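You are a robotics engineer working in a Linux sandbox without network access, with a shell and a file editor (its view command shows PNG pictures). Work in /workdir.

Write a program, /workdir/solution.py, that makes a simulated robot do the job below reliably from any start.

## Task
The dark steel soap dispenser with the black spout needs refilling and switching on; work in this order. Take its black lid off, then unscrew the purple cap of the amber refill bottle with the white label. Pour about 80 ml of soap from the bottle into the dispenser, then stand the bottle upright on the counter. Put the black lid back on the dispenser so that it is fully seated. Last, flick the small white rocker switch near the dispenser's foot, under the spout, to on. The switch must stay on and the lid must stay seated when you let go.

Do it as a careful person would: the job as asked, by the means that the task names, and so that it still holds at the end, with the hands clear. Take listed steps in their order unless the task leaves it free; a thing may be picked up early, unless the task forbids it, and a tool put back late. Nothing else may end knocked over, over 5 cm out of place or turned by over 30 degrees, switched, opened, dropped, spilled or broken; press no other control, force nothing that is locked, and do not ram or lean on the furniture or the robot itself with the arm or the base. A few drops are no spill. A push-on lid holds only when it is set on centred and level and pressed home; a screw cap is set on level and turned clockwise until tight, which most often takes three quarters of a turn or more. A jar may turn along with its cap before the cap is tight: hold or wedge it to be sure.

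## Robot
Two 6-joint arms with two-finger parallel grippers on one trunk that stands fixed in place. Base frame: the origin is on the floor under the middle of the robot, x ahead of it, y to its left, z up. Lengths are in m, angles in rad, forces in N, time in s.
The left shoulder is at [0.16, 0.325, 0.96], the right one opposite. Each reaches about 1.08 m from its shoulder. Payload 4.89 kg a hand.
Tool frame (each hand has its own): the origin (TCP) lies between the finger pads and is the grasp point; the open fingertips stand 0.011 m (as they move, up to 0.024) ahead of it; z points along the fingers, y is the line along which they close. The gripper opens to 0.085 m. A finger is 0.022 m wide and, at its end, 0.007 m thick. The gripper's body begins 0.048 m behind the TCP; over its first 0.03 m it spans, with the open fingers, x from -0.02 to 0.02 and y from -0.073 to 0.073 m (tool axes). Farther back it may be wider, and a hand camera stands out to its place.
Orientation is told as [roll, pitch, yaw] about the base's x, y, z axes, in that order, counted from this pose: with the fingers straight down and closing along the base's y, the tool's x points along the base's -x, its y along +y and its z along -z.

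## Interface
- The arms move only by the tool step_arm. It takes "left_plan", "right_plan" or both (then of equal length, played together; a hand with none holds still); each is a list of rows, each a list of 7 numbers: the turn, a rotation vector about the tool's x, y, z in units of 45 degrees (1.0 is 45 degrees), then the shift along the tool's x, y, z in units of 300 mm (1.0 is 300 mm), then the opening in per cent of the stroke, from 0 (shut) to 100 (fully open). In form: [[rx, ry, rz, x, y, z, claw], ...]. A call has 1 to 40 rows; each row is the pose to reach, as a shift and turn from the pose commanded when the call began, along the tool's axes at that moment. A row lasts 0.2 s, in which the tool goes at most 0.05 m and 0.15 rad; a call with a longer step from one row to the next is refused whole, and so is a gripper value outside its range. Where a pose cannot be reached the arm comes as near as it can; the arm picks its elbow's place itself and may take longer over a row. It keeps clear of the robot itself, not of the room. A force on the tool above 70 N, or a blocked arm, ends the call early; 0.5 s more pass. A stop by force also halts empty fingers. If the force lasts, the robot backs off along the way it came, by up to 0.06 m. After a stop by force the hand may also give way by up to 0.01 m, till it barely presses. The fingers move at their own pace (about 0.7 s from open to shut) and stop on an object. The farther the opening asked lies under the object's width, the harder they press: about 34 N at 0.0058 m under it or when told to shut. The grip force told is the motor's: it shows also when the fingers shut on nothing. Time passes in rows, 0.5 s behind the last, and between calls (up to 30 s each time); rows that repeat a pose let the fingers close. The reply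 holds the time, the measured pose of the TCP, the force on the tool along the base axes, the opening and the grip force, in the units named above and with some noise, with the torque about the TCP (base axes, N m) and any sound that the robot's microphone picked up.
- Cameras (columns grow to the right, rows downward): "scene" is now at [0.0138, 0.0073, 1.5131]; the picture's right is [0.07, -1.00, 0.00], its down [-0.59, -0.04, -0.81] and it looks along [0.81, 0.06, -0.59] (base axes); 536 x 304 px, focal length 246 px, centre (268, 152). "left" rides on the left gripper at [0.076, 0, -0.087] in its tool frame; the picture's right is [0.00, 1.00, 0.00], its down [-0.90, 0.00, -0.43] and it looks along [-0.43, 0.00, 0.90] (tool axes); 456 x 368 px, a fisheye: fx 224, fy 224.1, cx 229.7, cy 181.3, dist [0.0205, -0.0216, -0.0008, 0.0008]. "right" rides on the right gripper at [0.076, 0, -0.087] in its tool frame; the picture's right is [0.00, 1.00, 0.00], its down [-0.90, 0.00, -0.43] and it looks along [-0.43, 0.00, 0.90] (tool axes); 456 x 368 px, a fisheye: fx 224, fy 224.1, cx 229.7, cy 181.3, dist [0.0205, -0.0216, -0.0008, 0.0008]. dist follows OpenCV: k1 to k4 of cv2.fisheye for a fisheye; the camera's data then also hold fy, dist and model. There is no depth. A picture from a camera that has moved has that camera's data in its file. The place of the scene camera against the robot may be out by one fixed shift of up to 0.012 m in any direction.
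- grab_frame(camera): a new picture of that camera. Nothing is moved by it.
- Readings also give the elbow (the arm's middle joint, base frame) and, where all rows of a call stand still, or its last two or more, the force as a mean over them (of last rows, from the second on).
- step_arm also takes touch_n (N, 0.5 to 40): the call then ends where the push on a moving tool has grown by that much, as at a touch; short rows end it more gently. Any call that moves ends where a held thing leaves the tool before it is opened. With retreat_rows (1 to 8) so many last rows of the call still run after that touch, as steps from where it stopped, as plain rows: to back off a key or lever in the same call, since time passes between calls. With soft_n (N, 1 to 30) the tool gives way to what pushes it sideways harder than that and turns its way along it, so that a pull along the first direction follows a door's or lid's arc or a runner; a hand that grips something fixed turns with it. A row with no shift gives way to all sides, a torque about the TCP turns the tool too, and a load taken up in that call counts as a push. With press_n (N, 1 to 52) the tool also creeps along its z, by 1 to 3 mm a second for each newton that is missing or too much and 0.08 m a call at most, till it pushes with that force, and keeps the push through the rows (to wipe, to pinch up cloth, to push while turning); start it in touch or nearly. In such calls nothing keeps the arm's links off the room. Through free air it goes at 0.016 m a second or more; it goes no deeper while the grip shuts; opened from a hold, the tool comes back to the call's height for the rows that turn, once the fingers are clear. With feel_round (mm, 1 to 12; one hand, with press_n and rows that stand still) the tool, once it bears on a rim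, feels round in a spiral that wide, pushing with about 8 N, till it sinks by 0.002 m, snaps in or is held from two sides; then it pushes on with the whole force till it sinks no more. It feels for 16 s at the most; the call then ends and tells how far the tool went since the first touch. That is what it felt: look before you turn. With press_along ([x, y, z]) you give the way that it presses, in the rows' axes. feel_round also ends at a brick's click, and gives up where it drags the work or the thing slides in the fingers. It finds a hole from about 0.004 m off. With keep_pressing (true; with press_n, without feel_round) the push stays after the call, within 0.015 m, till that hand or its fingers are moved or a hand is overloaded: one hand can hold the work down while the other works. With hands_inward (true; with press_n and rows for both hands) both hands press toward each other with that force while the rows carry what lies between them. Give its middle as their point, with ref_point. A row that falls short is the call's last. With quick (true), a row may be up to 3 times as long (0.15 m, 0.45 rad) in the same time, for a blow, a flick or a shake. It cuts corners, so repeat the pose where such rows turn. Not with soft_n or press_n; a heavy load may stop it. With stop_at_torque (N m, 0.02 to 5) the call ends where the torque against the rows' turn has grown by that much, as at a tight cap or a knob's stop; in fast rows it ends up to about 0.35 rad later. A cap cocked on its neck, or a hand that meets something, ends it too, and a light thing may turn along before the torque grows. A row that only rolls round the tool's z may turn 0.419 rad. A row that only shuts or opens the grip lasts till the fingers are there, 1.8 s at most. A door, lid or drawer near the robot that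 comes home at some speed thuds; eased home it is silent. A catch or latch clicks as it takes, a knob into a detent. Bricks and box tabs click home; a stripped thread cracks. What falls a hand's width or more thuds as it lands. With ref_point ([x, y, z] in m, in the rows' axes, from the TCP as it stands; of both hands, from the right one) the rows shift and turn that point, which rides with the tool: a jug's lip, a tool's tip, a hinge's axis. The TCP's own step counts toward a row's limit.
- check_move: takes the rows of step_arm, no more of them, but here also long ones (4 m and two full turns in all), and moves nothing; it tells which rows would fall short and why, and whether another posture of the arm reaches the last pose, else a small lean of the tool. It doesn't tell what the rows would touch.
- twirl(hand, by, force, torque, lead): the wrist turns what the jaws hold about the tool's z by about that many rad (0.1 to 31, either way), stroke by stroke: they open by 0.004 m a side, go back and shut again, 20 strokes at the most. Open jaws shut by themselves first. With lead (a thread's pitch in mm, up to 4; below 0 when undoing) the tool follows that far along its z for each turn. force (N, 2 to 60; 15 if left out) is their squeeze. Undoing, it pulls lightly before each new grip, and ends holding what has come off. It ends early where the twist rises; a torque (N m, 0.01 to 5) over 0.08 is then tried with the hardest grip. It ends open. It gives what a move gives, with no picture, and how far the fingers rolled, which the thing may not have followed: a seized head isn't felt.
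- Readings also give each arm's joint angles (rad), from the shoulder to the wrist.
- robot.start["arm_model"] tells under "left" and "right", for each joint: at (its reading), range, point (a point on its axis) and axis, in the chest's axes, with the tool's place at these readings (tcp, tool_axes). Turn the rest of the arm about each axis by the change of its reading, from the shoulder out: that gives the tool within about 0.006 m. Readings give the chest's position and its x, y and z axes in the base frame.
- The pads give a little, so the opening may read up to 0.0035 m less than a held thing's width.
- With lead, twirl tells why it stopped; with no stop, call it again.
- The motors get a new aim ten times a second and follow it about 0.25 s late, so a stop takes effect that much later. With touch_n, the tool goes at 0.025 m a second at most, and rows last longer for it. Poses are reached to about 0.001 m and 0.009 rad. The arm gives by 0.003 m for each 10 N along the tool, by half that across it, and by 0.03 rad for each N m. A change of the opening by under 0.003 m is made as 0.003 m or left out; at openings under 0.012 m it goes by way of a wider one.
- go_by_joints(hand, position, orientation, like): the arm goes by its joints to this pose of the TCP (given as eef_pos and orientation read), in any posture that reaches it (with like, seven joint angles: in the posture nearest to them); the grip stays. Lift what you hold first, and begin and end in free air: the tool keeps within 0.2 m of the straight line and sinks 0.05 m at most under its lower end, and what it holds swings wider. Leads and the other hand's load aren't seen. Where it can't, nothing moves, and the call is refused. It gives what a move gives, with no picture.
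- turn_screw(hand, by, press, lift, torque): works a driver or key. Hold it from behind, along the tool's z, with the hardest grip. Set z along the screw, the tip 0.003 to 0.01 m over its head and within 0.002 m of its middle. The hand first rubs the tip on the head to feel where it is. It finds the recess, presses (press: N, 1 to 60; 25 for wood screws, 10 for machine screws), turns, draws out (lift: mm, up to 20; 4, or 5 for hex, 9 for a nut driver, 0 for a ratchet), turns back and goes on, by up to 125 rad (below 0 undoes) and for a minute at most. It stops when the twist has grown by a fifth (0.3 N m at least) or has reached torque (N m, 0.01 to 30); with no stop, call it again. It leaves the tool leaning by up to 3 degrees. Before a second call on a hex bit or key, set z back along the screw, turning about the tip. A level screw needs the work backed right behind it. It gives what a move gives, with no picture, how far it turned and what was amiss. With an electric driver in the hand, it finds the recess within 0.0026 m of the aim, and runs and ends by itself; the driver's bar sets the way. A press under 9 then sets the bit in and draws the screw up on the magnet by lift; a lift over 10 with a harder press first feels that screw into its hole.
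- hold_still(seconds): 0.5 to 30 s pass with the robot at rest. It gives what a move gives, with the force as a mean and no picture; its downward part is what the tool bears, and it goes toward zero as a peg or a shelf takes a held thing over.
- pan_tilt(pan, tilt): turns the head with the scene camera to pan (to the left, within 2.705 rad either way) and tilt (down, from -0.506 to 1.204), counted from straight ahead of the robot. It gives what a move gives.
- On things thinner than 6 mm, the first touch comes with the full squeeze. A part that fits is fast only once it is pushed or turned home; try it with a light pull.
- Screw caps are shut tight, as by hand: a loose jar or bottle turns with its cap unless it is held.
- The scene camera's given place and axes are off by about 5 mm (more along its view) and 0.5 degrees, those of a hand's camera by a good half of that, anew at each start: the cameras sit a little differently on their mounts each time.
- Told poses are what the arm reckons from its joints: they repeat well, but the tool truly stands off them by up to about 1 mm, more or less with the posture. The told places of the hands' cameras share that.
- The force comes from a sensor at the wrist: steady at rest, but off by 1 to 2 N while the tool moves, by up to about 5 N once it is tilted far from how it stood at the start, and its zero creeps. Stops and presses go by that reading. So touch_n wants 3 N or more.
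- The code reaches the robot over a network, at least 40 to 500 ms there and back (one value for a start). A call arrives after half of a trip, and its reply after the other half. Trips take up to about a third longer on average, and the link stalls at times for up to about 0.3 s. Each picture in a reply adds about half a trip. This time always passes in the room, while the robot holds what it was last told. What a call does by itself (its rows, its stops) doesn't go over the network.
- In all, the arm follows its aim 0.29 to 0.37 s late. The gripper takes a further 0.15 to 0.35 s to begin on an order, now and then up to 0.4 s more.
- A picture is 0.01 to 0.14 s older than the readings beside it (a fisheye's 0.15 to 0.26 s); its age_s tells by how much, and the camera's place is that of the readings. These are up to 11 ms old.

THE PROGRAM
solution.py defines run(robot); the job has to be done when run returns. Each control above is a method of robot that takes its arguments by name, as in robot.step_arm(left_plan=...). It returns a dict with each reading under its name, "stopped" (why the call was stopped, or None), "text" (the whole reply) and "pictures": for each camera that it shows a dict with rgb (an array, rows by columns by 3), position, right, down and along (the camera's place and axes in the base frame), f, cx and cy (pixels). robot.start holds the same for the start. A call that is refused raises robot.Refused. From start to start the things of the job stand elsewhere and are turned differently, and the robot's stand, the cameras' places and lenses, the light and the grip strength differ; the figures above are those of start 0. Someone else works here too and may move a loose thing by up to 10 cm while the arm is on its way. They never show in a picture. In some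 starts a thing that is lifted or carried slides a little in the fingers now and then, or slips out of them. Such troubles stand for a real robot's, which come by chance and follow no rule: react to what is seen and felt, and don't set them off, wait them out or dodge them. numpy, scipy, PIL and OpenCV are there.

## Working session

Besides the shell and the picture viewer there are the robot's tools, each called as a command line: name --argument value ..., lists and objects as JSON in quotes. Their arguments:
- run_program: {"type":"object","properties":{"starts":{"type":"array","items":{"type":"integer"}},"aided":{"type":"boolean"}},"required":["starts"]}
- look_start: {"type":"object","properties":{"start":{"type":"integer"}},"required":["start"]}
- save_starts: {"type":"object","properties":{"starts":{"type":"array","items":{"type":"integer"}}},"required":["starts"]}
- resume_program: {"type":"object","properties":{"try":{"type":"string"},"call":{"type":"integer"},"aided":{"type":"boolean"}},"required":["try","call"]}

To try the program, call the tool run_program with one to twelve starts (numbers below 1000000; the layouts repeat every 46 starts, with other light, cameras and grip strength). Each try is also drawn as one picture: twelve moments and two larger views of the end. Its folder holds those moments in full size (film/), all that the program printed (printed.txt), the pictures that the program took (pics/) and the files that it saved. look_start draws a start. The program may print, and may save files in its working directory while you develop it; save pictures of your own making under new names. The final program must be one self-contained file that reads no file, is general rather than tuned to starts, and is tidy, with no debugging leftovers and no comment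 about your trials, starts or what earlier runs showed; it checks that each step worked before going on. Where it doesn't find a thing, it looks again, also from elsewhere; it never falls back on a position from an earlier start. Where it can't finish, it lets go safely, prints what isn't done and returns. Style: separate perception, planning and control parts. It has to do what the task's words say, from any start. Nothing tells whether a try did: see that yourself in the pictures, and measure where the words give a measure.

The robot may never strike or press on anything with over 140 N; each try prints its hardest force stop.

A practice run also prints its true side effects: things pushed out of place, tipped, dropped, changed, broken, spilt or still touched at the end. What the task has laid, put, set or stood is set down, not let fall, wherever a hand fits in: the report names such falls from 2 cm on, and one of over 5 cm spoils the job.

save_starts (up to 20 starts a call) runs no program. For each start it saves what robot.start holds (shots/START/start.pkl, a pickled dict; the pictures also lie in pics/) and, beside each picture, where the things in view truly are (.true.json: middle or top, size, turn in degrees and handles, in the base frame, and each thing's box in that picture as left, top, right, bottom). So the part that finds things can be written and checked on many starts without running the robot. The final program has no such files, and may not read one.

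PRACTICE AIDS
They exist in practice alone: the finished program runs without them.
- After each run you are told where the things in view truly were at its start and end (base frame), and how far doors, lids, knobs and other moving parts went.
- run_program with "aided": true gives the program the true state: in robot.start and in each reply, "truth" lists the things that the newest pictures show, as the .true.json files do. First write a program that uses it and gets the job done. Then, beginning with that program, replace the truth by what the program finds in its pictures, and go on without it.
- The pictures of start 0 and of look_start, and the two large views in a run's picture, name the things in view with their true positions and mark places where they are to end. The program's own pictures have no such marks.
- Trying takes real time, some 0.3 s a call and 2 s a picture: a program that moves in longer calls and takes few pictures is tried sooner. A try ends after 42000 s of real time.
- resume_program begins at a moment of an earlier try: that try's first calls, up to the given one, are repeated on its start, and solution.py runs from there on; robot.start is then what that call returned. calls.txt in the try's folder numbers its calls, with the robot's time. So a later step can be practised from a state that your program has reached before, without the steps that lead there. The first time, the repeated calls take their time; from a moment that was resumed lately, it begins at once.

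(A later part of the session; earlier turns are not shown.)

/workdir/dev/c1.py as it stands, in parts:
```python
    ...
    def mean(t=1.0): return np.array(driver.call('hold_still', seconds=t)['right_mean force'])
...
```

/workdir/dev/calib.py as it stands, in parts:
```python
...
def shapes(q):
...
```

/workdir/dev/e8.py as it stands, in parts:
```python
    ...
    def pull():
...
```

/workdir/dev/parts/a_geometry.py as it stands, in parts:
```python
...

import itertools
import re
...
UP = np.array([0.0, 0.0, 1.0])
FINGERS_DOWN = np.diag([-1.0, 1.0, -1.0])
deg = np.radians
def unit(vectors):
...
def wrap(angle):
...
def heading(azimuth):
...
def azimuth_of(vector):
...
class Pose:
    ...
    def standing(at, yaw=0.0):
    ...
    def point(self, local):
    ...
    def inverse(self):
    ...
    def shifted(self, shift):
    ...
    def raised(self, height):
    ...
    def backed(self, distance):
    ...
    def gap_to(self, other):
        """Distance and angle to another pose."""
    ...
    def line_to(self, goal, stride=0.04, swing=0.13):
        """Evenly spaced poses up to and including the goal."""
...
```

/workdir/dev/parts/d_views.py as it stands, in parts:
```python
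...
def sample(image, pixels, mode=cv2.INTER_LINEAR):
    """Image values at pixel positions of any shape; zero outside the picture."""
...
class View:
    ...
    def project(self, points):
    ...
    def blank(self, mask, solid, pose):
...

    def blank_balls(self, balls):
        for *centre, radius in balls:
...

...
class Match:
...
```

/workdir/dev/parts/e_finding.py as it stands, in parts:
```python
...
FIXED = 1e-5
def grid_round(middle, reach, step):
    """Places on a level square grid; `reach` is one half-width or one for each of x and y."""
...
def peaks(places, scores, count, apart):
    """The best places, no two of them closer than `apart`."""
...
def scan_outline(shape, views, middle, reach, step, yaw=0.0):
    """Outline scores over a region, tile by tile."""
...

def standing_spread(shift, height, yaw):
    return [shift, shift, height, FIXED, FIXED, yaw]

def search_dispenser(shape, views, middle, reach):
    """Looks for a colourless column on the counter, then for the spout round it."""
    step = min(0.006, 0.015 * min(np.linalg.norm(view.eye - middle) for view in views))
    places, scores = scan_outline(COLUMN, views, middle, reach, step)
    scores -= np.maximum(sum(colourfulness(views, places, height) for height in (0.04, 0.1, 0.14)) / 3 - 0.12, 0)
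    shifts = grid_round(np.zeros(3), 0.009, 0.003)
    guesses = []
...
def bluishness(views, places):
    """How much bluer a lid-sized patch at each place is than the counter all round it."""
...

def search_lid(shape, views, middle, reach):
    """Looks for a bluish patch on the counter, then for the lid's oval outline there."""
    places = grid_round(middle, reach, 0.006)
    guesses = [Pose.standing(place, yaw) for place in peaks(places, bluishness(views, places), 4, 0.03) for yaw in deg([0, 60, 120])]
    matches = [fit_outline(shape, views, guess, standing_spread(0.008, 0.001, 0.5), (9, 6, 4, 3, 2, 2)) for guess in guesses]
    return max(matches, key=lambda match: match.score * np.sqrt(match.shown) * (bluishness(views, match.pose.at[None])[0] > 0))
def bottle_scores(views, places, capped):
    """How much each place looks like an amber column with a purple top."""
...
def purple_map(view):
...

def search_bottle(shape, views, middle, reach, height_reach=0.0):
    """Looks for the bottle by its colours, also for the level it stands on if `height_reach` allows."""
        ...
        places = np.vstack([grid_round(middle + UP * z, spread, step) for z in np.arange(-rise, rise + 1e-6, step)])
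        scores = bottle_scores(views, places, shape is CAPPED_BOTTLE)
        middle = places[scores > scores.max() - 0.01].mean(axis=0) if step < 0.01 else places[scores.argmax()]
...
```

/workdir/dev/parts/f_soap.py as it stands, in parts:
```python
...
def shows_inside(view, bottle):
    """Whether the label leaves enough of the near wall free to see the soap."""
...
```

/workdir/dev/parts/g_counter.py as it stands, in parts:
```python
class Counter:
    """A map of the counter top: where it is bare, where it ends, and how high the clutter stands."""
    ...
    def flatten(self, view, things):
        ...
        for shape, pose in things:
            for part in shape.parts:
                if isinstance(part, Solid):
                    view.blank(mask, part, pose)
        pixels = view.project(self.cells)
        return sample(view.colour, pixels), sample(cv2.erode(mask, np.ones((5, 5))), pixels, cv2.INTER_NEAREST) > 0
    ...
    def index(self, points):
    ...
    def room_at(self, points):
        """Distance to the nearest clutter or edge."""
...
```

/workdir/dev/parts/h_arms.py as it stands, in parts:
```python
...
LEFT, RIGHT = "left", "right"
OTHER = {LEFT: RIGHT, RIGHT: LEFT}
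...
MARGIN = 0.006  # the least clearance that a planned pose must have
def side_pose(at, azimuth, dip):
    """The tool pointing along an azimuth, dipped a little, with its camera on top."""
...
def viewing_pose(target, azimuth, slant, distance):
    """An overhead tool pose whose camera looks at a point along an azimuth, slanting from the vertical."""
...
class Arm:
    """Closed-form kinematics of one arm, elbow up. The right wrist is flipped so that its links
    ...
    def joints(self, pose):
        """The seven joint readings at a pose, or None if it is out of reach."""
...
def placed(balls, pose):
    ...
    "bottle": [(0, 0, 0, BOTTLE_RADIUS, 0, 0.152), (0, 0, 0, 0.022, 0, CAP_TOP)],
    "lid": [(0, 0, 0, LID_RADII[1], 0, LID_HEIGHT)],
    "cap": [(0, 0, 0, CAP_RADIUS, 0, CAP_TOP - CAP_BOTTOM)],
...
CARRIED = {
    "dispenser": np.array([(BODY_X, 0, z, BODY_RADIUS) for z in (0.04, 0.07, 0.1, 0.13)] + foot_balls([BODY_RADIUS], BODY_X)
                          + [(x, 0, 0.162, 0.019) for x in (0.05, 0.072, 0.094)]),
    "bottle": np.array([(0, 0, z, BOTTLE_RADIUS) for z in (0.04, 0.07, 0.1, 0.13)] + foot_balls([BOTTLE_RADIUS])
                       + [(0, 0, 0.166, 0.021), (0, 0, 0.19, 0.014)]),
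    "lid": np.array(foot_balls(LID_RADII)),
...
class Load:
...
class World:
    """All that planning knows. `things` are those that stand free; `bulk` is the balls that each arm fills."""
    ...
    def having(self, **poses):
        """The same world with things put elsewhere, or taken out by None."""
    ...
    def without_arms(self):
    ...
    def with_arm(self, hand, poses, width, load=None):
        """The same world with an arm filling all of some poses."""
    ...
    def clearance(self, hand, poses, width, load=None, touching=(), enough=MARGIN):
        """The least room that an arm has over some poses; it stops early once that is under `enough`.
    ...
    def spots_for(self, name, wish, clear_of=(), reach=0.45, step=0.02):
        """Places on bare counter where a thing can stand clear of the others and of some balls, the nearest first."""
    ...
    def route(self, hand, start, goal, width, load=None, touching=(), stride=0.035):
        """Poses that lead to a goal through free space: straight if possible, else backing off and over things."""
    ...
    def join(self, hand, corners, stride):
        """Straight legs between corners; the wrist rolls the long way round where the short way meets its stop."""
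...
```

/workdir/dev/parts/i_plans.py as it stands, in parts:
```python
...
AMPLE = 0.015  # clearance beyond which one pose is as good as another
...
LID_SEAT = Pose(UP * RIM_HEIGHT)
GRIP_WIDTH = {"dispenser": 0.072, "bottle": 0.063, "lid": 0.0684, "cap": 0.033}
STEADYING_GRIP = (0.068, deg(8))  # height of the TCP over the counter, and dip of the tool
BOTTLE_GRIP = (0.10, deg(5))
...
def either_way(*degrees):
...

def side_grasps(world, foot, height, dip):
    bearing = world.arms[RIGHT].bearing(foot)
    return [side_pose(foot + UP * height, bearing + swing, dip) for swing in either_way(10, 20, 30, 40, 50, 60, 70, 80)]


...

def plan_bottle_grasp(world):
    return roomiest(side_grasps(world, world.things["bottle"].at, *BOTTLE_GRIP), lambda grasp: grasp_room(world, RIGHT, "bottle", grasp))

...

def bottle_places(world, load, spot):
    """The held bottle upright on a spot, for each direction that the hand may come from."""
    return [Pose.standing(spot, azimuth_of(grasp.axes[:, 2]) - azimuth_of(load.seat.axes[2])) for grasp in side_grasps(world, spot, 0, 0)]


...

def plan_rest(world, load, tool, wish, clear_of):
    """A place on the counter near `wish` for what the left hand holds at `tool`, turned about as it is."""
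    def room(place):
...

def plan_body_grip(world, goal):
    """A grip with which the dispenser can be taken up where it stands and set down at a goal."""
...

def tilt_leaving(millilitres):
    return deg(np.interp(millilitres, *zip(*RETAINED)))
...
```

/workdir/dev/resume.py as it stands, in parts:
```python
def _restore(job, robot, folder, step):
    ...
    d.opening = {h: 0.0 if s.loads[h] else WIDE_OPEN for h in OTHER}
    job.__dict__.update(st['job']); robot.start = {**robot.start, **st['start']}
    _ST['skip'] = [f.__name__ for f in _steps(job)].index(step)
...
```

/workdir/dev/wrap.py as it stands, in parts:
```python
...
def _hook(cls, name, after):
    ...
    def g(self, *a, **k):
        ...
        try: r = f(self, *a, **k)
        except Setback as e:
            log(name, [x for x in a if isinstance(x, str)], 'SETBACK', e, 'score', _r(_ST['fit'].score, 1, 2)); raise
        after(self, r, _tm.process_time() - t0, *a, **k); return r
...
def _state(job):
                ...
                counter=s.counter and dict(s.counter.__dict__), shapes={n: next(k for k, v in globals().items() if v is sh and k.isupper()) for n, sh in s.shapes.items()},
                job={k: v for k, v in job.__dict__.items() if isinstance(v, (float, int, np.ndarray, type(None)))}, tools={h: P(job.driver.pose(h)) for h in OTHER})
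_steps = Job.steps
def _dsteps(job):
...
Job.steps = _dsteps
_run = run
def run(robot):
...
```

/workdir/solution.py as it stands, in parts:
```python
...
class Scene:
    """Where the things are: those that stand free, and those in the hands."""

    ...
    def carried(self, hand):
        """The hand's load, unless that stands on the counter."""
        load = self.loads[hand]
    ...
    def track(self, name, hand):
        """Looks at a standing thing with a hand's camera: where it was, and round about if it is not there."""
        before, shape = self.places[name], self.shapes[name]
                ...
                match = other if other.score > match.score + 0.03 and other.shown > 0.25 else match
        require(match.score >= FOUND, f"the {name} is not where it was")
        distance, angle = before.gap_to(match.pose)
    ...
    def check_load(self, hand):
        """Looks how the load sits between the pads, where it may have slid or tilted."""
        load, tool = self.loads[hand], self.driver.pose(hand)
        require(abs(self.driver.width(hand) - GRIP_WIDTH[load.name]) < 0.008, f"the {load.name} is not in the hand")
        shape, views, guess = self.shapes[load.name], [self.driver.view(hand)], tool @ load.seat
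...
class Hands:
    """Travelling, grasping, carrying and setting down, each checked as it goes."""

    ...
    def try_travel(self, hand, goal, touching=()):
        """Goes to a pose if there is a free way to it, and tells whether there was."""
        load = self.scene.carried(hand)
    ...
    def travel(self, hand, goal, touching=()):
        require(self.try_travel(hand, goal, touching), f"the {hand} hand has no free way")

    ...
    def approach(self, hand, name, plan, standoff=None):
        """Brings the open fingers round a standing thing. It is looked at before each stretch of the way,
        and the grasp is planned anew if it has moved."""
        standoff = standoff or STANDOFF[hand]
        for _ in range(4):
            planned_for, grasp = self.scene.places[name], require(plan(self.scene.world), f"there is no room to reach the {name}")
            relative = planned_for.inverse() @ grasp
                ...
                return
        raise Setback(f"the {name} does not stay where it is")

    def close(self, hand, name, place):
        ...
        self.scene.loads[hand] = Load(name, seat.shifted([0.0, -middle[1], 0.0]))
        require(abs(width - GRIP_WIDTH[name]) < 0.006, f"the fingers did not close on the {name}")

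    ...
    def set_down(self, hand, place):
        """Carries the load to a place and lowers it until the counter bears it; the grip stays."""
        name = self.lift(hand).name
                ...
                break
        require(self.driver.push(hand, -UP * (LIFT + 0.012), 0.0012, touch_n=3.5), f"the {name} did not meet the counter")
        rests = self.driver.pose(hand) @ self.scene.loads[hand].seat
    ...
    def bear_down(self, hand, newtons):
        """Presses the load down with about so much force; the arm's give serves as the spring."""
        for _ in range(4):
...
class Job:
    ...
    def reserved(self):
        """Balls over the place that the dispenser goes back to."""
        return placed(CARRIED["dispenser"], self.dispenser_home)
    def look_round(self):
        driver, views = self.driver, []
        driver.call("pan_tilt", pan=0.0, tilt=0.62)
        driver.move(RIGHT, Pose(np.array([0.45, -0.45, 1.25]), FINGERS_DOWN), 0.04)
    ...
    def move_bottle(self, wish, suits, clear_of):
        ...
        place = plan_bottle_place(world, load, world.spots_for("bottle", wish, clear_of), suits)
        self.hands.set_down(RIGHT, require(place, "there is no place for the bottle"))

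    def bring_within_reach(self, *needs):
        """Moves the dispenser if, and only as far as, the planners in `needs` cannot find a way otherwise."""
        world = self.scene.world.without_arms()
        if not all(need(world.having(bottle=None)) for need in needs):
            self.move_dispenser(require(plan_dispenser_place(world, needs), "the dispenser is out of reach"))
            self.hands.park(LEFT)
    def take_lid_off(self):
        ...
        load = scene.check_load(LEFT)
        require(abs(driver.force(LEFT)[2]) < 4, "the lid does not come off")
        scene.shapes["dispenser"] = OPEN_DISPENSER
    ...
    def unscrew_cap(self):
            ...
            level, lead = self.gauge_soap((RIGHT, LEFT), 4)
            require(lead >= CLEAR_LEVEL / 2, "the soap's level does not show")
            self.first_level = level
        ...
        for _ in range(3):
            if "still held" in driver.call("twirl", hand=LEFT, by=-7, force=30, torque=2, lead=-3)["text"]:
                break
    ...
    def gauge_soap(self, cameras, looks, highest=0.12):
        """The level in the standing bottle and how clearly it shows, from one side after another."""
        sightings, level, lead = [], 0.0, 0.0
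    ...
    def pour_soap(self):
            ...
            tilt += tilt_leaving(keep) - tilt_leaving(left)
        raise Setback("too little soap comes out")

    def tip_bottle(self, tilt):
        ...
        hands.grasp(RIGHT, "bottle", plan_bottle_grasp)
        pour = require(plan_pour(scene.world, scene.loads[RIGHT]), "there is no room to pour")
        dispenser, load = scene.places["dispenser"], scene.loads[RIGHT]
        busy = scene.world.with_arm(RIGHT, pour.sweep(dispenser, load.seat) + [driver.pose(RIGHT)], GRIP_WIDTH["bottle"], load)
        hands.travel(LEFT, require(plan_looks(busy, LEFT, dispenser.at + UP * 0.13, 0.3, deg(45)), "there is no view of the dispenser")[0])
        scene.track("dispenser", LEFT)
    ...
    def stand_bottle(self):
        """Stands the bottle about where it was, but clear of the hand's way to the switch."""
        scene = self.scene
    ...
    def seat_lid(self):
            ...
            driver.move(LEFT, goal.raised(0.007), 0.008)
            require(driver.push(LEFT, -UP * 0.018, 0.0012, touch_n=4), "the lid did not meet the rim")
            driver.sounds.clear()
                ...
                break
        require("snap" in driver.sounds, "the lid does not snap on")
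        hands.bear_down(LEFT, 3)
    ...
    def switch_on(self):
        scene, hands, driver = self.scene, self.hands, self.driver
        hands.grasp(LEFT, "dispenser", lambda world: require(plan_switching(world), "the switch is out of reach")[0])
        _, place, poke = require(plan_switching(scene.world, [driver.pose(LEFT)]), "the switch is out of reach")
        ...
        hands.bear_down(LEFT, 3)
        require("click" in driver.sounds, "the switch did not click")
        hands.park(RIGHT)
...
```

View /workdir/v/m.png

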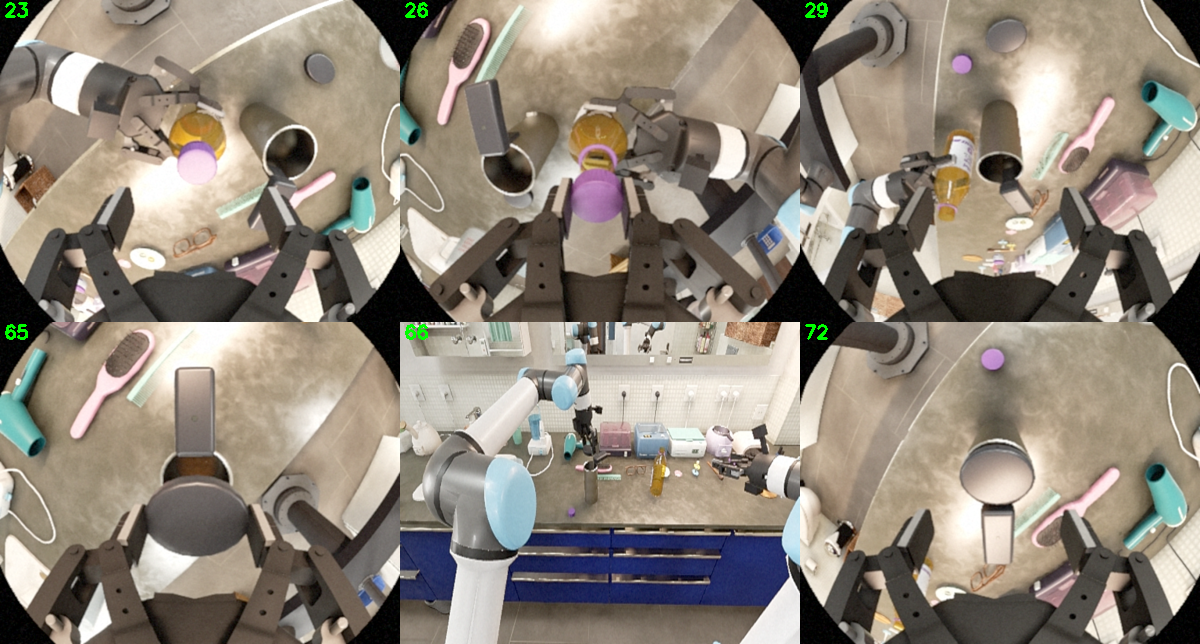

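```bash
cd /workdir/dev; cat > parts/k_scene.py <<'E'


# ======================================================================================
# Control: keeping track of the things
# ======================================================================================

WORKSPACE, WORKSPACE_REACH = np.array([0.8, 0.0, 0.88]), (0.33, 0.65)
PARKED = {LEFT: viewing_pose((0.52, 0.34, 1.32), deg(-10), deg(48), 0.0), RIGHT: side_pose((0.58, -0.44, 1.18), deg(22), deg(18))}
LOOKOUTS = [  # high over the counter, one round after another
    {LEFT: viewing_pose((0.56, -0.05, 1.34), 0.0, deg(45), 0.0), RIGHT: side_pose((0.60, -0.22, 1.22), deg(15), deg(24))},
    {LEFT: viewing_pose((0.62, 0.15, 1.33), deg(-15), deg(32), 0.0), RIGHT: side_pose((0.66, -0.10, 1.24), deg(10), deg(32))},
    {LEFT: viewing_pose((0.62, 0.50, 1.33), deg(-30), deg(40), 0.0), RIGHT: side_pose((0.68, -0.55, 1.22), deg(35), deg(24))},
]
FOUND, CERTAIN = 0.36, 0.5  # outline scores
SEARCHES = {"dispenser": search_dispenser, "bottle": search_bottle, "lid": search_lid, "cap": search_cap}


class Scene:
    """Where the things are: those that stand free, and those in the hands."""

    def __init__(self, driver, arms):
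        self.driver, self.arms = driver, arms
        self.shapes = {"dispenser": CLOSED_DISPENSER, "bottle": CAPPED_BOTTLE, "lid": LID, "cap": CAP}
        self.places, self.loads, self.counter = {}, {LEFT: None, RIGHT: None}, None
        self.seen_in = {}  # the latest views of each thing since it last moved
        self.sensor_live = False

    def carried(self, hand):
        """The hand's load, unless that stands on the counter."""
        load = self.loads[hand]
        return load if load and load.name not in self.places else None

    @property
    def world(self):
        world = World(self.arms, self.counter, dict(self.places))
        for hand in OTHER:
            world = world.with_arm(hand, [self.driver.pose(hand)], self.driver.width(hand), self.carried(hand))
        return world.having(beam=self.places.get("dispenser")) if self.sensor_live else world

    def view(self, camera, target):
        """A new view without the hand's own load and the parts of other arms that are nearer than a target."""
        view = self.driver.view(camera)
        for hand, balls in self.world.bulk.items():
            if hand != camera:
                view.blank_balls(balls[np.linalg.norm(balls[:, :3] - view.eye, axis=1) < np.linalg.norm(target - view.eye)])
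            elif self.carried(hand):
                view.blank_shape(view.usable, self.shapes[self.loads[hand].name], view.tool @ self.loads[hand].seat)
        return view

    def put(self, name, place):
        self.places[name], self.seen_in[name] = place, []

    def reshape(self, name, shape):
        self.shapes[name], self.seen_in[name] = shape, []

    def search(self, name, views, middle, reach):
        return SEARCHES[name](self.shapes[name], views, np.r_[middle[:2], self.counter.level], reach, self.counter)

    def survey(self, views):
        """Finds the bottle, the counter that it stands on, and the dispenser; tells whether both were there."""
        bottle = search_bottle(self.shapes["bottle"], views, WORKSPACE, WORKSPACE_REACH, height_reach=0.12)
        if bottle.score < FOUND:
            return False
        dispenser = search_dispenser(self.shapes["dispenser"], views, np.r_[WORKSPACE[:2], bottle.pose.at[2]], WORKSPACE_REACH)
        if dispenser.score < FOUND:
            return False
        found = {"bottle": bottle.pose, "dispenser": dispenser.pose}
        self.counter = Counter(views, np.mean([pose.at[2] for pose in found.values()]), [(self.shapes[name], pose) for name, pose in found.items()])
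        for name, pose in found.items():
            self.put(name, pose)
        return True

    def fit_standing(self, name, views, guess, shift=0.006, height=0.001, reaches=(9, 6, 4, 3, 2, 2)):
        spread = standing_spread(shift, height, FIXED if name in ("bottle", "cap") else 0.1)
        return fit_outline(self.shapes[name], views, guess, spread, reaches)

    def track(self, name, hand):
        """Looks at a standing thing with a hand's camera: where it was, and round about if it is not there."""
        before = self.places[name]
        view = self.view(hand, before.at + UP * 0.1)
        match = self.fit_standing(name, [view], before)
        if match.score < CERTAIN:
            views = [view] + [self.view(camera, before.at) for camera in ("scene", OTHER[hand])]
            for chosen in (views, views[:1]):
                other = self.fit_standing(name, [view], self.search(name, chosen, before.at, 0.13).pose)
                match = other if other.score > match.score + 0.03 and other.shown > 0.25 else match
        require(match.score >= FOUND, f"the {name} is not where it was")
        distance, angle = before.gap_to(match.pose)
        self.seen_in[name] = (self.seen_in[name][-2:] if distance < 0.004 and angle < 0.1 else []) + [view]
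        self.places[name] = self.fit_standing(name, self.seen_in[name], match.pose, 0.004, 0.002, (3, 2, 2)).pose
        return self.places[name]

    def holds(self, hand, name):
        return abs(self.driver.width(hand) - GRIP_WIDTH[name]) < 0.007

    def check_load(self, hand):
        """Looks how the load sits between the pads, where it may have slid or tilted."""
        load, tool = self.loads[hand], self.driver.pose(hand)
        require(self.holds(hand, load.name), f"the {load.name} is not in the hand")
        shape, views, guess = self.shapes[load.name], [self.driver.view(hand)], tool @ load.seat
        spin = 0.05 if load.name in ("lid", "dispenser") else FIXED
        still = fit_outline(shape, views, guess, [0.001, 0.0005, 0.001, FIXED, 0.01, spin], (3, 2, 2), tool.axes)
        slid = fit_outline(shape, views, guess, [0.006, 0.0005, 0.004, FIXED, 0.08, spin], (16, 10, 6, 4, 3, 2), tool.axes)
        if slid.score > max(still.score + 0.08, FOUND):
            self.loads[hand] = Load(load.name, tool.inverse() @ slid.pose)
        return self.loads[hand]


# ======================================================================================
# Control: handling
# ======================================================================================

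class Hands:
    """Travelling, grasping, carrying and setting down, each checked as it goes."""

    def __init__(self, driver, scene):
        self.driver, self.scene = driver, scene

    def try_travel(self, hand, goal, touching=()):
        """Goes to a pose if there is a free way to it, and tells whether there was."""
        load = self.scene.carried(hand)
        path = self.scene.world.route(hand, self.driver.pose(hand), goal, self.driver.width(hand), load, touching, 0.02 if load else 0.035)
        if path:
            self.driver.follow(hand, path[1:] or [goal])
        return bool(path)

    def travel(self, hand, goal, touching=()):
        require(self.try_travel(hand, goal, touching), f"the {hand} hand has no free way")

    def park(self, hand):
        if max(self.driver.pose(hand).gap_to(PARKED[hand])) > 0.02:
            self.travel(hand, PARKED[hand])

    def visit(self, hand, poses):
        """Goes to one pose after another, leaving out those to which there is no way."""
        return (pose for pose in poses if self.try_travel(hand, pose))

    def find(self, name, near):
        """Looks for a thing round a place, first from where the hands wait and then from close by."""
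        scene = self.scene
        views = [scene.view(camera, near) for camera in ("scene", RIGHT, LEFT)]
        match = scene.search(name, views, near, 0.3)
        target = (match.pose.at if match.score >= FOUND else np.r_[near[:2], scene.counter.level]) + UP * 0.05
        for _ in self.visit(LEFT, plan_looks(scene.world, LEFT, target, 0.33, deg(40))[:4]):
            views.append(scene.view(LEFT, target))
            match = scene.fit_standing(name, views[3:], scene.search(name, views[-3:], near, 0.3).pose)
            if match.score >= CERTAIN:
                break
        self.park(LEFT)
        if match.score >= FOUND:
            scene.put(name, match.pose)
        return match.score >= FOUND

    def approach(self, hand, name, plan, standoff=None):
        """Brings the open fingers round a standing thing. It is looked at before each stretch of the way,
        and the grasp is planned anew if it has moved."""
        standoff = standoff or STANDOFF[hand]
        for _ in range(4):
            planned_for, grasp = self.scene.places[name], require(plan(self.scene.world), f"there is no room to reach the {name}")
            relative = planned_for.inverse() @ grasp
            lookout = grasp.backed(standoff + 0.06).raised(0.03 if hand == RIGHT else 0.0)
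            far = self.driver.pose(hand).gap_to(grasp)[0] > 2 * standoff and self.scene.world.clearance(hand, [lookout], WIDE_OPEN) >= AMPLE
            for stage in (None, 1.0, 0.5, 0.0) if far else (1.0, 0.5, 0.0):
                goal = lookout if stage is None else (self.scene.places[name] @ relative).backed(stage * standoff)
                if stage in (None, 1.0):
                    self.travel(hand, goal)
                else:
                    self.driver.move(hand, goal, 0.01, touch_n=8)
                distance, angle = planned_for.gap_to(self.scene.track(name, hand))
                if distance > 0.015 or angle > 0.2:
                    self.driver.move(hand, goal if stage is None else goal.backed((1 - stage) * standoff))
                    break
            else:
                self.driver.move(hand, self.scene.places[name] @ relative, 0.004, touch_n=8)
                return
        raise Setback(f"the {name} does not stay where it is")

    def close(self, hand, name, place):
        self.driver.grip(hand, 0.0)
        seat = self.driver.pose(hand).inverse() @ place
        middle = seat.point((BODY_X if name == "dispenser" else 0.0, 0.0, 0.0))
        self.scene.loads[hand] = Load(name, seat.shifted([0.0, -middle[1], 0.0]))
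        require(self.scene.holds(hand, name), f"the fingers did not close on the {name}")

    def grasp(self, hand, name, plan):
        if not self.scene.loads[hand]:
            self.approach(hand, name, plan)
            self.close(hand, name, self.scene.places[name])

    def lift(self, hand):
        """Takes the load just off the counter, so that it is carried low."""
        if not self.scene.carried(hand):
            self.driver.move(hand, self.driver.pose(hand).raised(LIFT), 0.004)
            del self.scene.places[self.scene.loads[hand].name]
        return self.scene.check_load(hand)

    def set_down(self, hand, place):
        """Carries the load to a place and lowers it until the counter bears it; the grip stays."""
        name = self.lift(hand).name
        for _ in range(3):
            self.travel(hand, (place @ self.scene.loads[hand].seat.inverse()).raised(LIFT), [name])
            distance, angle = (self.driver.pose(hand) @ self.scene.check_load(hand).seat).gap_to(place.raised(LIFT))
            if distance < 0.004 and angle < 0.04:
                break
        require(self.driver.push(hand, -UP * (LIFT + 0.012), 0.0012, touch_n=3.5), f"the {name} did not meet the counter")
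        require(self.scene.holds(hand, name), f"the {name} is not in the hand")
        rests = self.driver.pose(hand) @ self.scene.loads[hand].seat
        self.scene.put(name, Pose.standing(np.r_[rests.at[:2], place.at[2]], 0.0 if name in ("bottle", "cap") else rests.yaw))

    def lay_aside(self, hand, wish, clear_of=()):
        place = plan_rest(self.scene.world, hand, self.scene.loads[hand], self.driver.pose(hand), wish, clear_of)
        self.set_down(hand, require(place, f"there is no place for the {self.scene.loads[hand].name}"))
        self.release(hand)

    def release(self, hand):
        self.driver.grip(hand, WIDE_OPEN)
        self.scene.loads[hand] = None
        self.draw_back(hand)

    def draw_back(self, hand):
        self.driver.play(hand, self.driver.pose(hand).line_to(self.driver.pose(hand).backed(STANDOFF[hand]), 0.015))

    def free(self, hand):
        """Gets a hand empty and away from the things, whatever it was doing."""
        load, tool = self.scene.carried(hand), self.driver.pose(hand)
        if load and self.scene.holds(hand, load.name):
            self.lay_aside(hand, (tool @ load.seat).at)
        elif self.scene.loads[hand]:
            self.release(hand)
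        elif tool.at[2] < self.scene.counter.level + CAP_TOP + 0.03:
            self.draw_back(hand)

    def bear_down(self, hand, newtons):
        """Presses the load down with about so much force; the arm's give serves as the spring."""
        for _ in range(4):
            missing = newtons - self.driver.force(hand)[2]
            if abs(missing) < 0.15 * newtons + 1:
                break
            self.driver.push(hand, -UP * np.clip(missing * 0.0003, -0.012, 0.005))
E
cat > parts/l_job.py <<'E'


# ======================================================================================
# The job
# ======================================================================================

WANTED_ML, SHORT_ML = 80.0, 7.0
CLEAR_LEVEL = 4.0  # lead of the best soap level over any other
SETBACKS_ALLOWED = 8
TROUBLES = (Setback, ArithmeticError, LookupError, ValueError, cv2.error)


class Job:
    """The steps. Each can be begun again after `recover`, whatever part of it was done before."""

    def __init__(self, robot):
        self.driver = Driver(robot)
        self.scene = Scene(self.driver, {hand: Arm(robot.start, hand) for hand in OTHER})
        self.hands = Hands(self.driver, self.scene)
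        self.home = self.left_at = None  # where the dispenser belongs, and where the robot last left it
        self.bottle_home = self.first_level = None
        self.tilt_reached, self.lid_loose, self.switched = 0.0, False, False

    def steps(self):
        return [self.find_things, self.take_lid_off, self.unscrew_cap, self.pour_soap, self.seat_lid,
                self.switch_on, self.put_dispenser_back]

    # ---- finding and making room

    def find_things(self):
        """find the dispenser and the bottle"""
        driver, scene, views = self.driver, self.scene, []
        driver.call("pan_tilt", pan=0.0, tilt=0.62)
        if driver.pose(RIGHT).axes[2, 2] < -0.9:
            driver.move(RIGHT, Pose(np.array([0.45, -0.45, 1.25]), FINGERS_DOWN), 0.04)
            driver.go_by_joints(RIGHT, PARKED[RIGHT], scene.arms[RIGHT].joints(PARKED[RIGHT]))
        for lookouts in LOOKOUTS:
            for hand in OTHER:
                for pose in (lookouts[hand], PARKED[hand]):
                    driver.move(hand, pose, 0.04)
                    if pose is lookouts[hand] or lookouts is LOOKOUTS[0]:
                        views.append(scene.view(hand, WORKSPACE))
            if scene.survey(views + [scene.view("scene", WORKSPACE)]):
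                self.home = self.left_at = scene.places["dispenser"]
                self.bottle_home = scene.places["bottle"].at
                return
        raise Setback("they are not in sight")

    def recover(self):
        """Empties and parks the hands, and finds everything anew."""
        scene, hands, driver = self.scene, self.hands, self.driver
        if not scene.counter:
            return
        last = {name: place.at for name, place in scene.places.items()}
        for hand in OTHER:
            if scene.carried(hand):
                last[scene.loads[hand].name] = driver.pose(hand).at
        self.clear_hands()
        last.update({name: place.at for name, place in scene.places.items()})
        for name in ("dispenser", "bottle"):
            require(hands.find(name, last.get(name, WORKSPACE)), f"the {name} does not stand anywhere in sight")
        self.left_at = self.left_at or scene.places["dispenser"]
        if self.lid_loose:
            scene.places.pop("lid", None)
            scene.reshape("dispenser", OPEN_DISPENSER if hands.find("lid", last.get("lid", last["dispenser"])) else CLOSED_DISPENSER)
        if scene.shapes["bottle"] is OPEN_BOTTLE:
            scene.places.pop("cap", None)
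            bottle = scene.places["bottle"]
            if not hands.find("cap", last.get("cap", bottle.at)) and is_capped(scene.view(RIGHT, bottle.at), bottle):
                scene.reshape("bottle", CAPPED_BOTTLE)

    def clear_hands(self):
        order = sorted(OTHER, key=lambda hand: bool(self.scene.loads[hand]) + (hand == RIGHT) / 2)
        for hand in order:
            self.hands.free(hand)
            self.hands.try_travel(hand, PARKED[hand])
        for hand in order:
            self.hands.park(hand)
            self.driver.grip(hand, WIDE_OPEN)

    def dispenser_home(self):
        """Where the dispenser belongs; if someone else moves it, that place moves along."""
        here = self.scene.places.get("dispenser")
        if not (here and self.left_at):
            return self.home
        return Pose.standing(self.home.at + here.at - self.left_at.at, self.home.yaw + here.yaw - self.left_at.yaw)

    def reserved(self):
        """Balls over the place that the dispenser goes back to."""
        return placed(CARRIED["dispenser"], self.dispenser_home())

    def carry_dispenser(self, place):
        self.home, self.left_at = self.dispenser_home(), None
        self.hands.set_down(LEFT, place)
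        self.left_at = self.scene.places["dispenser"]

    def move_bottle(self, wish, clear_of, suits=lambda world: True):
        self.hands.grasp(RIGHT, "bottle", plan_bottle_grasp)
        world, load = self.scene.world, self.scene.loads[RIGHT]
        place = plan_bottle_place(world, load, world.spots_for("bottle", wish, clear_of), suits)
        self.hands.set_down(RIGHT, require(place, "there is no place for the bottle"))

    def bring_within_reach(self, *needs):
        """Moves the dispenser if, and only as far as, the planners in `needs` cannot find a way otherwise."""
        world = self.scene.world.without_arms()
        if not all(need(world.having(bottle=None)) for need in needs):
            self.clear_hands()
            place = require(plan_dispenser_place(world, needs), "the dispenser is out of reach")
            self.hands.grasp(LEFT, "dispenser", lambda world: plan_body_grip(world, place))
            self.carry_dispenser(place)
            self.hands.release(LEFT)
            self.hands.park(LEFT)

    # ---- opening

    def take_lid_off(self):
        """take the lid off"""
        scene, hands, driver = self.scene, self.hands, self.driver
        if "lid" in scene.places:
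            return
        self.bring_within_reach(plan_steadying, plan_pour)
        if not plan_steadying(scene.world):
            hold = require(plan_steadying(scene.world.having(bottle=None)), "there is no room to hold the dispenser")
            swept = scene.world.with_arm(RIGHT, way_in(hold, STANDOFF[RIGHT]), WIDE_OPEN).bulk[RIGHT]
            self.move_bottle(scene.places["bottle"].at, np.vstack([swept, self.reserved()]))
            hands.release(RIGHT)
        hands.grasp(RIGHT, "dispenser", plan_steadying)
        hands.approach(LEFT, "dispenser", plan_lid_pull)
        hands.close(LEFT, "lid", scene.places["dispenser"] @ LID_SEAT)
        self.lid_loose = True
        driver.push(LEFT, UP * 0.035, 0.0015)
        scene.check_load(LEFT)
        require(abs(driver.force(LEFT)[2]) < 4, "the lid does not come off")
        scene.reshape("dispenser", OPEN_DISPENSER)
        hands.lay_aside(LEFT, scene.places["dispenser"].at + 0.14 * heading(deg(100)), self.reserved())
        scene.track("lid", LEFT)
        hands.release(RIGHT)
        hands.park(LEFT)

    def unscrew_cap(self):
        """unscrew the cap"""
        scene, hands, driver = self.scene, self.hands, self.driver
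        if self.first_level is None:
            self.first_level = self.gauge_full_bottle()
        if scene.shapes["bottle"] is OPEN_BOTTLE:
            return
        hands.grasp(RIGHT, "bottle", plan_bottle_grasp)
        if not plan_twist(scene.world):
            self.move_bottle(scene.places["bottle"].at, self.reserved(), plan_twist)
        hands.approach(LEFT, "bottle", plan_twist, CAP_STANDOFF)
        off = any("still held" in driver.call("twirl", hand=LEFT, by=-7, force=30, torque=2, lead=-3)["text"] for _ in range(3))
        require(off, "the cap does not come off its thread")
        scene.reshape("bottle", OPEN_BOTTLE)
        hands.close(LEFT, "cap", Pose(driver.pose(LEFT).at - UP * (CAP_GRIP_HEIGHT - CAP_BOTTOM)))
        driver.move(LEFT, driver.pose(LEFT).raised(0.022), 0.004, touch_n=8)
        scene.check_load(LEFT)
        hands.lay_aside(LEFT, scene.places["bottle"].at + 0.12 * heading(deg(90)), self.reserved())

    # ---- pouring

    def gauge_soap(self, highest):
        """The level in the standing bottle and how clearly it shows, from one side after another."""
        scene, sightings, level, lead = self.scene, [], 0.0, 0.0
        for hand in (RIGHT, LEFT):
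            self.hands.park(OTHER[hand])
            for _ in self.hands.visit(hand, plan_looks(scene.world, hand, scene.places["bottle"].at + UP * 0.05, 0.26, deg(58))):
                place = scene.track("bottle", hand)
                if shows_inside(scene.seen_in["bottle"][-1], place):
                    sightings.append((scene.seen_in["bottle"][-1], place))
                    level, lead = measure_level(sightings, highest)
                if len(sightings) >= (2 if lead >= CLEAR_LEVEL else 3):
                    self.hands.park(LEFT)
                    return level, lead
        self.hands.park(LEFT)
        return level, lead

    def gauge_full_bottle(self):
        """Turns the label out of the way if need be."""
        scene, hands = self.scene, self.hands
        for _ in range(3):
            level, lead = self.gauge_soap(0.11)
            if lead >= CLEAR_LEVEL / 2:
                return level
            hands.grasp(RIGHT, "bottle", lambda world: plan_bottle_grasp(world, SWINGS_DOWN))
            place = plan_bottle_turn(scene.world, scene.loads[RIGHT])
            hands.set_down(RIGHT, require(place, "there is no room to turn the bottle"))
            hands.release(RIGHT)
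        raise Setback("the soap's level does not show")

    def pour_soap(self):
        """pour the soap and stand the bottle on the counter"""
        keep = (self.first_level - BOTTLE_FLOOR) * ML_PER_METRE - WANTED_ML
        tilt = tilt_leaving(keep)
        for _ in range(4):
            if self.tilt_reached:
                level, lead = self.gauge_soap(self.first_level + 0.002)
                left = (level - BOTTLE_FLOOR) * ML_PER_METRE
                if lead < CLEAR_LEVEL / 2 or left < max(keep, 0) + SHORT_ML or self.tilt_reached >= STEEPEST:
                    self.hands.park(RIGHT)
                    return
                tilt = min(self.tilt_reached + tilt_leaving(keep) - tilt_leaving(left), STEEPEST)
            self.tip_bottle(tilt)
            self.stand_bottle()
        raise Setback("too little soap comes out")

    def tip_bottle(self, tilt):
        """Rolls the bottle over the dispenser to the angle at which all but the wanted amount stays in."""
        scene, hands, driver = self.scene, self.hands, self.driver
        self.bring_within_reach(plan_pour)
        hands.grasp(RIGHT, "bottle", plan_bottle_grasp)
        dispenser, load = scene.places["dispenser"], scene.loads[RIGHT]
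        pour = require(plan_pour(scene.world, load), "there is no room to pour")
        busy = scene.world.with_arm(RIGHT, pour.sweep(dispenser, load.seat) + [driver.pose(RIGHT)], GRIP_WIDTH["bottle"], load)
        looks = plan_looks(busy, LEFT, dispenser.at + UP * 0.13, 0.3, deg(45))
        require(next(hands.visit(LEFT, looks), None), "there is no view of the dispenser")
        self.confirm_dispenser(dispenser)
        hands.travel(RIGHT, pour.pose(scene.places["dispenser"], hands.lift(RIGHT).seat, 0.0))
        tilts = [0.0, deg(60), deg(85), tilt]
        try:
            for start, end in zip(tilts, tilts[1:]):
                self.roll_bottle(pour, start, end, scene.check_load(RIGHT).seat, self.confirm_dispenser(dispenser))
            self.tilt_reached = tilt
            driver.wait(12)
        finally:
            self.right_bottle(pour)

    def confirm_dispenser(self, planned_for):
        place = self.scene.track("dispenser", LEFT)
        require(planned_for.gap_to(place)[0] < 0.02, "the dispenser has been moved")
        return place

    def roll_bottle(self, pour, start, end, seat, dispenser):
        tilts = np.linspace(start, end, int(abs(end - start) / deg(4)) + 2)
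        self.driver.follow(RIGHT, [pour.pose(dispenser, seat, tilt) for tilt in tilts])

    def right_bottle(self, pour):
        """Rolls the bottle back the way it came, pausing for the last drops."""
        if self.scene.holds(RIGHT, "bottle"):
            seat = self.scene.loads[RIGHT].seat
            tilt = (self.driver.pose(RIGHT) @ seat).lean
            dispenser = Pose(self.driver.pose(RIGHT).at - pour.pose(Pose(np.zeros(3)), seat, tilt).at)
            self.roll_bottle(pour, tilt, min(tilt, deg(75)), seat, dispenser)
            self.driver.wait(1.5)
            self.roll_bottle(pour, min(tilt, deg(75)), 0.0, seat, dispenser)

    def stand_bottle(self):
        """Stands the bottle about where it was, but clear of the hand's way to the switch."""
        scene = self.scene
        switching = plan_switching(scene.world.having(bottle=None))
        keep = [self.reserved(), np.array([(*scene.places["dispenser"].at, 0.14)])]
        if switching:
            keep.append(scene.world.with_arm(RIGHT, switching[2].sweep(switching[1]), 0.0).bulk[RIGHT])
        self.move_bottle(self.bottle_home, np.vstack(keep))
        self.hands.release(RIGHT)

    # ---- closing and switching on

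    def seat_lid(self):
        """put the lid back on"""
        scene, hands, driver = self.scene, self.hands, self.driver
        if not self.lid_loose:
            return
        self.take_lid_off()
        self.bring_within_reach(plan_lid_pull)
        hands.grasp(LEFT, "lid", plan_lid_pick)
        hands.lift(LEFT)
        scene.put("dispenser", scene.places["dispenser"])
        for aside, height in ((0.05, 0.04), (0.035, 0.028), (0.0, 0.024)):
            over = scene.places["dispenser"] @ LID_SEAT @ scene.check_load(LEFT).seat.inverse()
            if hands.try_travel(LEFT, over.shifted(UP * height - aside * unit(over.axes[:, 0] * [1, 1, 0]))) or not aside:
                scene.track("dispenser", LEFT)
        require(any(self.press_lid(offset) for offset in [np.zeros(3), *ring([0.003], 0.0, count=6)]), "the lid does not snap on")
        self.lid_loose = False
        scene.reshape("dispenser", CLOSED_DISPENSER)
        hands.release(LEFT)

    def press_lid(self, offset):
        """Sets the lid on the rim and presses harder and harder; tells whether it snapped in or holds against a pull."""
        scene, hands, driver = self.scene, self.hands, self.driver
        goal = scene.places["dispenser"] @ LID_SEAT.shifted(offset) @ scene.check_load(LEFT).seat.inverse()
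        require(driver.pose(LEFT).gap_to(goal)[0] < 0.04, "the dispenser has been moved")
        driver.move(LEFT, goal.raised(0.012), 0.008)
        driver.move(LEFT, goal.raised(0.007), 0.008)
        require(driver.push(LEFT, -UP * 0.018, 0.0012, touch_n=4), "the lid did not meet the rim")
        driver.sounds.clear()
        for newtons in (18, 30, 48):
            hands.bear_down(LEFT, newtons)
            if "snap" in driver.sounds:
                hands.bear_down(LEFT, 3)
                return True
        hands.bear_down(LEFT, 3)
        if driver.push(LEFT, UP * 0.008, 0.001, touch_n=5) and driver.force(LEFT)[2] < -1.5:
            hands.bear_down(LEFT, 30)
            hands.bear_down(LEFT, 3)
            return True
        return False

    def switch_on(self):
        """flick the switch on"""
        scene, hands, driver = self.scene, self.hands, self.driver
        if self.switched:
            return
        hands.grasp(LEFT, "dispenser", lambda world: require(plan_switching(world), "the switch is out of reach")[0])
        _, place, poke = require(plan_switching(scene.world, [driver.pose(LEFT)]), "the switch is out of reach")
        if max(place.gap_to(scene.places["dispenser"])) > 0.001:
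            self.carry_dispenser(place)
        driver.grip(RIGHT, 0.0)
        hands.bear_down(LEFT, 12)
        for back in (0.07, 0.03):
            hands.travel(RIGHT, poke.ready(scene.places["dispenser"]).backed(back))
            scene.track("dispenser", RIGHT)
        for hold, push, higher in ((12, 10, 0.0), (28, 20, 0.0), (28, 20, 0.003), (45, 36, 0.001)):
            hands.bear_down(LEFT, hold)
            if self.poke_switch(poke, push, higher):
                break
        driver.move(RIGHT, poke.ready(scene.places["dispenser"]).backed(0.09))
        hands.bear_down(LEFT, 3)
        require(self.switched, "the switch did not click")
        scene.sensor_live = True
        hands.park(RIGHT)

    def poke_switch(self, poke, newtons, higher):
        driver, dispenser = self.driver, self.scene.places["dispenser"].raised(higher)
        driver.move(RIGHT, poke.ready(dispenser), 0.01, touch_n=6)
        driver.sounds.clear()
        driver.push(RIGHT, poke.pose(dispenser, 0.009 + 0.0003 * newtons).at - driver.pose(RIGHT).at, 0.001, touch_n=newtons)
        self.switched = "click" in driver.sounds
        driver.move(RIGHT, poke.ready(dispenser), 0.008)
        return self.switched

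    def put_dispenser_back(self):
        """leave the dispenser where it stood, with the hands clear"""
        scene, hands = self.scene, self.hands
        home = self.dispenser_home()
        distance, angle = scene.places["dispenser"].gap_to(home)
        if distance > 0.015 or angle > deg(8):
            if scene.loads[LEFT] and moving_room(scene.world.having(beam=None), self.driver.pose(LEFT), home, setting_room) < MARGIN:
                hands.release(LEFT)
            hands.grasp(LEFT, "dispenser", lambda world: plan_body_grip(world.having(beam=None), home))
            self.carry_dispenser(home)
        if scene.loads[LEFT]:
            hands.release(LEFT)
        scene.track("dispenser", LEFT)
        hands.park(LEFT)

    def give_up(self):
        """Sets down what is still held, straight down if need be, and takes the hands away."""
        for hand in OTHER if self.scene.counter else ():
            with contextlib.suppress(*TROUBLES):
                self.hands.free(hand)
            with contextlib.suppress(*TROUBLES):
                if self.scene.loads[hand]:
                    any(self.driver.push(hand, -UP * 0.06, touch_n=4) for _ in range(6))
                    self.hands.release(hand)
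                self.hands.park(hand)


def run(robot):
    job = Job(robot)
    pending, setbacks, upset = job.steps(), 0, False
    while pending:
        try:
            if upset:
                job.recover()
            upset = False
            pending[0]()
            pending.pop(0)
        except TROUBLES as trouble:
            setbacks, upset = setbacks + 1, True
            if setbacks > SETBACKS_ALLOWED:
                job.give_up()
                print(f"Stopped: {trouble}. Not done: {'; '.join(step.__doc__ for step in pending)}.")
                return
E
python3 - <<'E'
def sub(f,a,b,n=1):
    s=open(f).read(); assert s.count(a)>=1,(f,a); 
    if n==1: assert s.count(a)==1,(f,a,s.count(a))
    open(f,'w').write(s.replace(a,b))
sub('parts/a_geometry.py','import itertools','import contextlib\nimport itertools')
f='parts/d_views.py'
sub(f,'''    def blank_balls(self''','''    def blank_shape(self, mask, shape, pose):
        for part in shape.parts:
            if isinstance(part, Solid):
                self.blank(mask, part, pose)

    def blank_balls(self''')
sub('parts/g_counter.py','''            for part in shape.parts:
                if isinstance(part, Solid):
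                    view.blank(mask, part, pose)
''','''            view.blank_shape(mask, shape, pose)
''')
f='parts/e_finding.py'
sub(f,'def search_dispenser(shape, views, middle, reach):','def search_dispenser(shape, views, middle, reach, counter=None):')
sub(f,'''    places, scores = scan_outline(COLUMN, views, middle, reach, step)
''','''    places, scores = scan_outline(COLUMN, views, middle, reach, step)
    scores -= 0.05 * off_bare(counter, places)
''')
sub(f,'''def standing_spread(''','''def off_bare(counter, places):
    """Which places were not bare counter when it was mapped."""
    return counter.room_at(places) <= 0 if counter else np.zeros(len(places), bool)


def standing_spread(''')
sub(f,'def search_lid(shape, views, middle, reach):','def search_lid(shape, views, middle, reach, counter):')
sub(f,'''    guesses = [Pose.standing(place, yaw) for place in peaks(places, bluishness(views, places), 4, 0.03) for yaw in deg([0, 60, 120])]
''','''    scores = bluishness(views, places) - 0.02 * off_bare(counter, places)
    guesses = [Pose.standing(place, yaw) for place in peaks(places, scores, 4, 0.03) for yaw in deg([0, 60, 120])]
''')
sub(f,'''def search_bottle(shape, views, middle, reach, height_reach=0.0):''','''def is_capped(view, bottle):
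    return sample(purple_map(view), view.project(bottle.point(ring([0.008], CAP_TOP - 0.004, count=8)))).mean() > 0.5


def search_cap(shape, views, middle, reach, counter):
    """Looks for a purple spot on the bare counter."""
    places = grid_round(middle, reach, 0.005)
    scores = np.mean([sample(purple_map(view), view.project(places + UP * 0.008)) for view in views], axis=0) - off_bare(counter, places)
    if scores.max() < 0.3:
        return Match(Pose(middle), 0.0, 0.0)
    guess = Pose(places[(scores > 0.8 * scores.max()) & (np.linalg.norm(places - places[scores.argmax()], axis=1) < 0.03)].mean(axis=0))
    return fit_outline(shape, views, guess, standing_spread(0.006, 0.001, FIXED), (6, 4, 3, 2, 2))


def search_bottle(shape, views, middle, reach, counter=None, height_reach=0.0):''')
sub(f,'scores = bottle_scores(views, places, shape is CAPPED_BOTTLE)','scores = bottle_scores(views, places, shape is CAPPED_BOTTLE) - 0.1 * off_bare(counter, places)')
sub('parts/h_arms.py','''    "lid": [(0, 0, 0, LID_RADII[1]''','''    "beam": [(0.092, 0.02, 0.01, 0.005, 0, RIM_HEIGHT)],  # where the live sensor would see a hand
    "lid": [(0, 0, 0, LID_RADII[1]''')
f='parts/i_plans.py'
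sub(f,'''def side_grasps(world, foot, height, dip):
    bearing = world.arms[RIGHT].bearing(foot)
    return [side_pose(foot + UP * height, bearing + swing, dip) for swing in either_way(10, 20, 30, 40, 50, 60, 70, 80)]
''','''SWINGS = either_way(10, 20, 30, 40, 50, 60, 70, 80)
SWINGS_DOWN = np.sort(SWINGS)[-4::-1]


def side_grasps(world, foot, height, dip, swings=SWINGS):
    bearing = world.arms[RIGHT].bearing(foot)
    return [side_pose(foot + UP * height, bearing + swing, dip) for swing in swings]
''')
sub(f,'''def plan_bottle_grasp(world):
    return roomiest(side_grasps(world, world.things["bottle"].at, *BOTTLE_GRIP), lambda grasp: grasp_room(world, RIGHT, "bottle", grasp))''','''def plan_bottle_grasp(world, swings=SWINGS):
    grasps = side_grasps(world, world.things["bottle"].at, *BOTTLE_GRIP, swings)
    return roomiest(grasps, lambda grasp: grasp_room(world, RIGHT, "bottle", grasp))''')
sub(f,'''def bottle_places(world, load, spot):
    """The held bottle upright on a spot, for each direction that the hand may come from."""
    return [Pose.standing(spot, azimuth_of(grasp.axes[:, 2]) - azimuth_of(load.seat.axes[2])) for grasp in side_grasps(world, spot, 0, 0)]
''','''def bottle_places(world, load, spot, swings=SWINGS):
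    """The held bottle upright on a spot, for each direction that the hand may come from."""
    grasps = side_grasps(world, spot, 0, 0, swings)
    return [Pose.standing(spot, azimuth_of(grasp.axes[:, 2]) - azimuth_of(load.seat.axes[2])) for grasp in grasps]


def plan_bottle_turn(world, load):
    """The held bottle on its own spot, turned as far clockwise as the arm can."""
    places = bottle_places(world, load, world.things["bottle"].at, -SWINGS_DOWN)
    return roomiest(places, lambda place: setting_room(world, RIGHT, load, place))
''')
s=open(f).read(); a=s.index('def plan_rest('); b=s.index('def plan_body_grip(')
t=s[a:b].replace('def plan_rest(world, load, tool','def plan_rest(world, hand, load, tool').replace('LEFT','hand').replace('what the left hand holds','what a hand holds')
open(f,'w').write(s[:a]+t+s[b:])
sub(f,'''def tilt_leaving(''','''STEEPEST = deg(RETAINED[0][1])


def tilt_leaving(''')
f='wrap.py'
sub(f,"job={k: v for k, v in job.__dict__.items() if isinstance(v, (float, int, np.ndarray, type(None)))}","live=s.sensor_live, job={k: (('P', *P(v)) if isinstance(v, Pose) else v) for k, v in job.__dict__.items() if isinstance(v, (float, int, np.ndarray, type(None), Pose))}")
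sub(f,"""            except Setback as e:
                log('SETBACK', e); _ST['states']""","""            except Exception as e:
                log('SETBACK', e, '' if isinstance(e, Setback) else _tb.format_exc()[-400:], [l.name for l in _tb.extract_tb(e.__traceback__) if l.name not in 'g f require'][-4:]); _ST['states']""")
sub(f,"_steps = Job.steps","""_hook(Hands, 'find', lambda s, r, dt, name, *a, **k: log('find', name, r, f"s {_ST['fit'].score:.2f}", _err(name, s.scene.places[name]) if r else ''))
_hook(Job, 'recover', lambda s, r, dt, *a, **k: (log('recovered'), _ST.update(held=())))
_hook(Job, 'poke_switch', lambda s, r, dt, p, n, h, **k: log('poke', _r(p.angle, 57.3, 0), n, h, r))
_hook(Job, 'carry_dispenser', lambda s, r, dt, p, **k: log('carried disp to', _r(p.at - s.home.at, d=0), _r(wrap(p.yaw - s.home.yaw), 57.3, 0)))
_steps = Job.steps""")
sub(f,"""            except Setback as e:
            log(name""" if False else """log(name, [x for x in a if isinstance(x, str)], 'SETBACK', e, 'score', _r(_ST['fit'].score, 1, 2)); raise""","""name in ('track', 'recover') and log(name, [x for x in a if isinstance(x, str)], 'SETBACK', e, 'score', _r(_ST['fit'].score, 1, 2), f'v{len(_VIEWS) - 1}'); raise""")
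sub(f,"_run = run","SETBACKS_ALLOWED = 3\n_run = run")
sub('resume.py',"job.__dict__.update(st['job'])","s.sensor_live = st['live']; job.__dict__.update({k: Pose(*v[1:]) if isinstance(v, tuple) else v for k, v in st['job'].items()})")
E
./build.sh wrap.py; python3 -m pyflakes /workdir/solution.py 2>/dev/null | head
```

```text
2051 /workdir/solution.py
```

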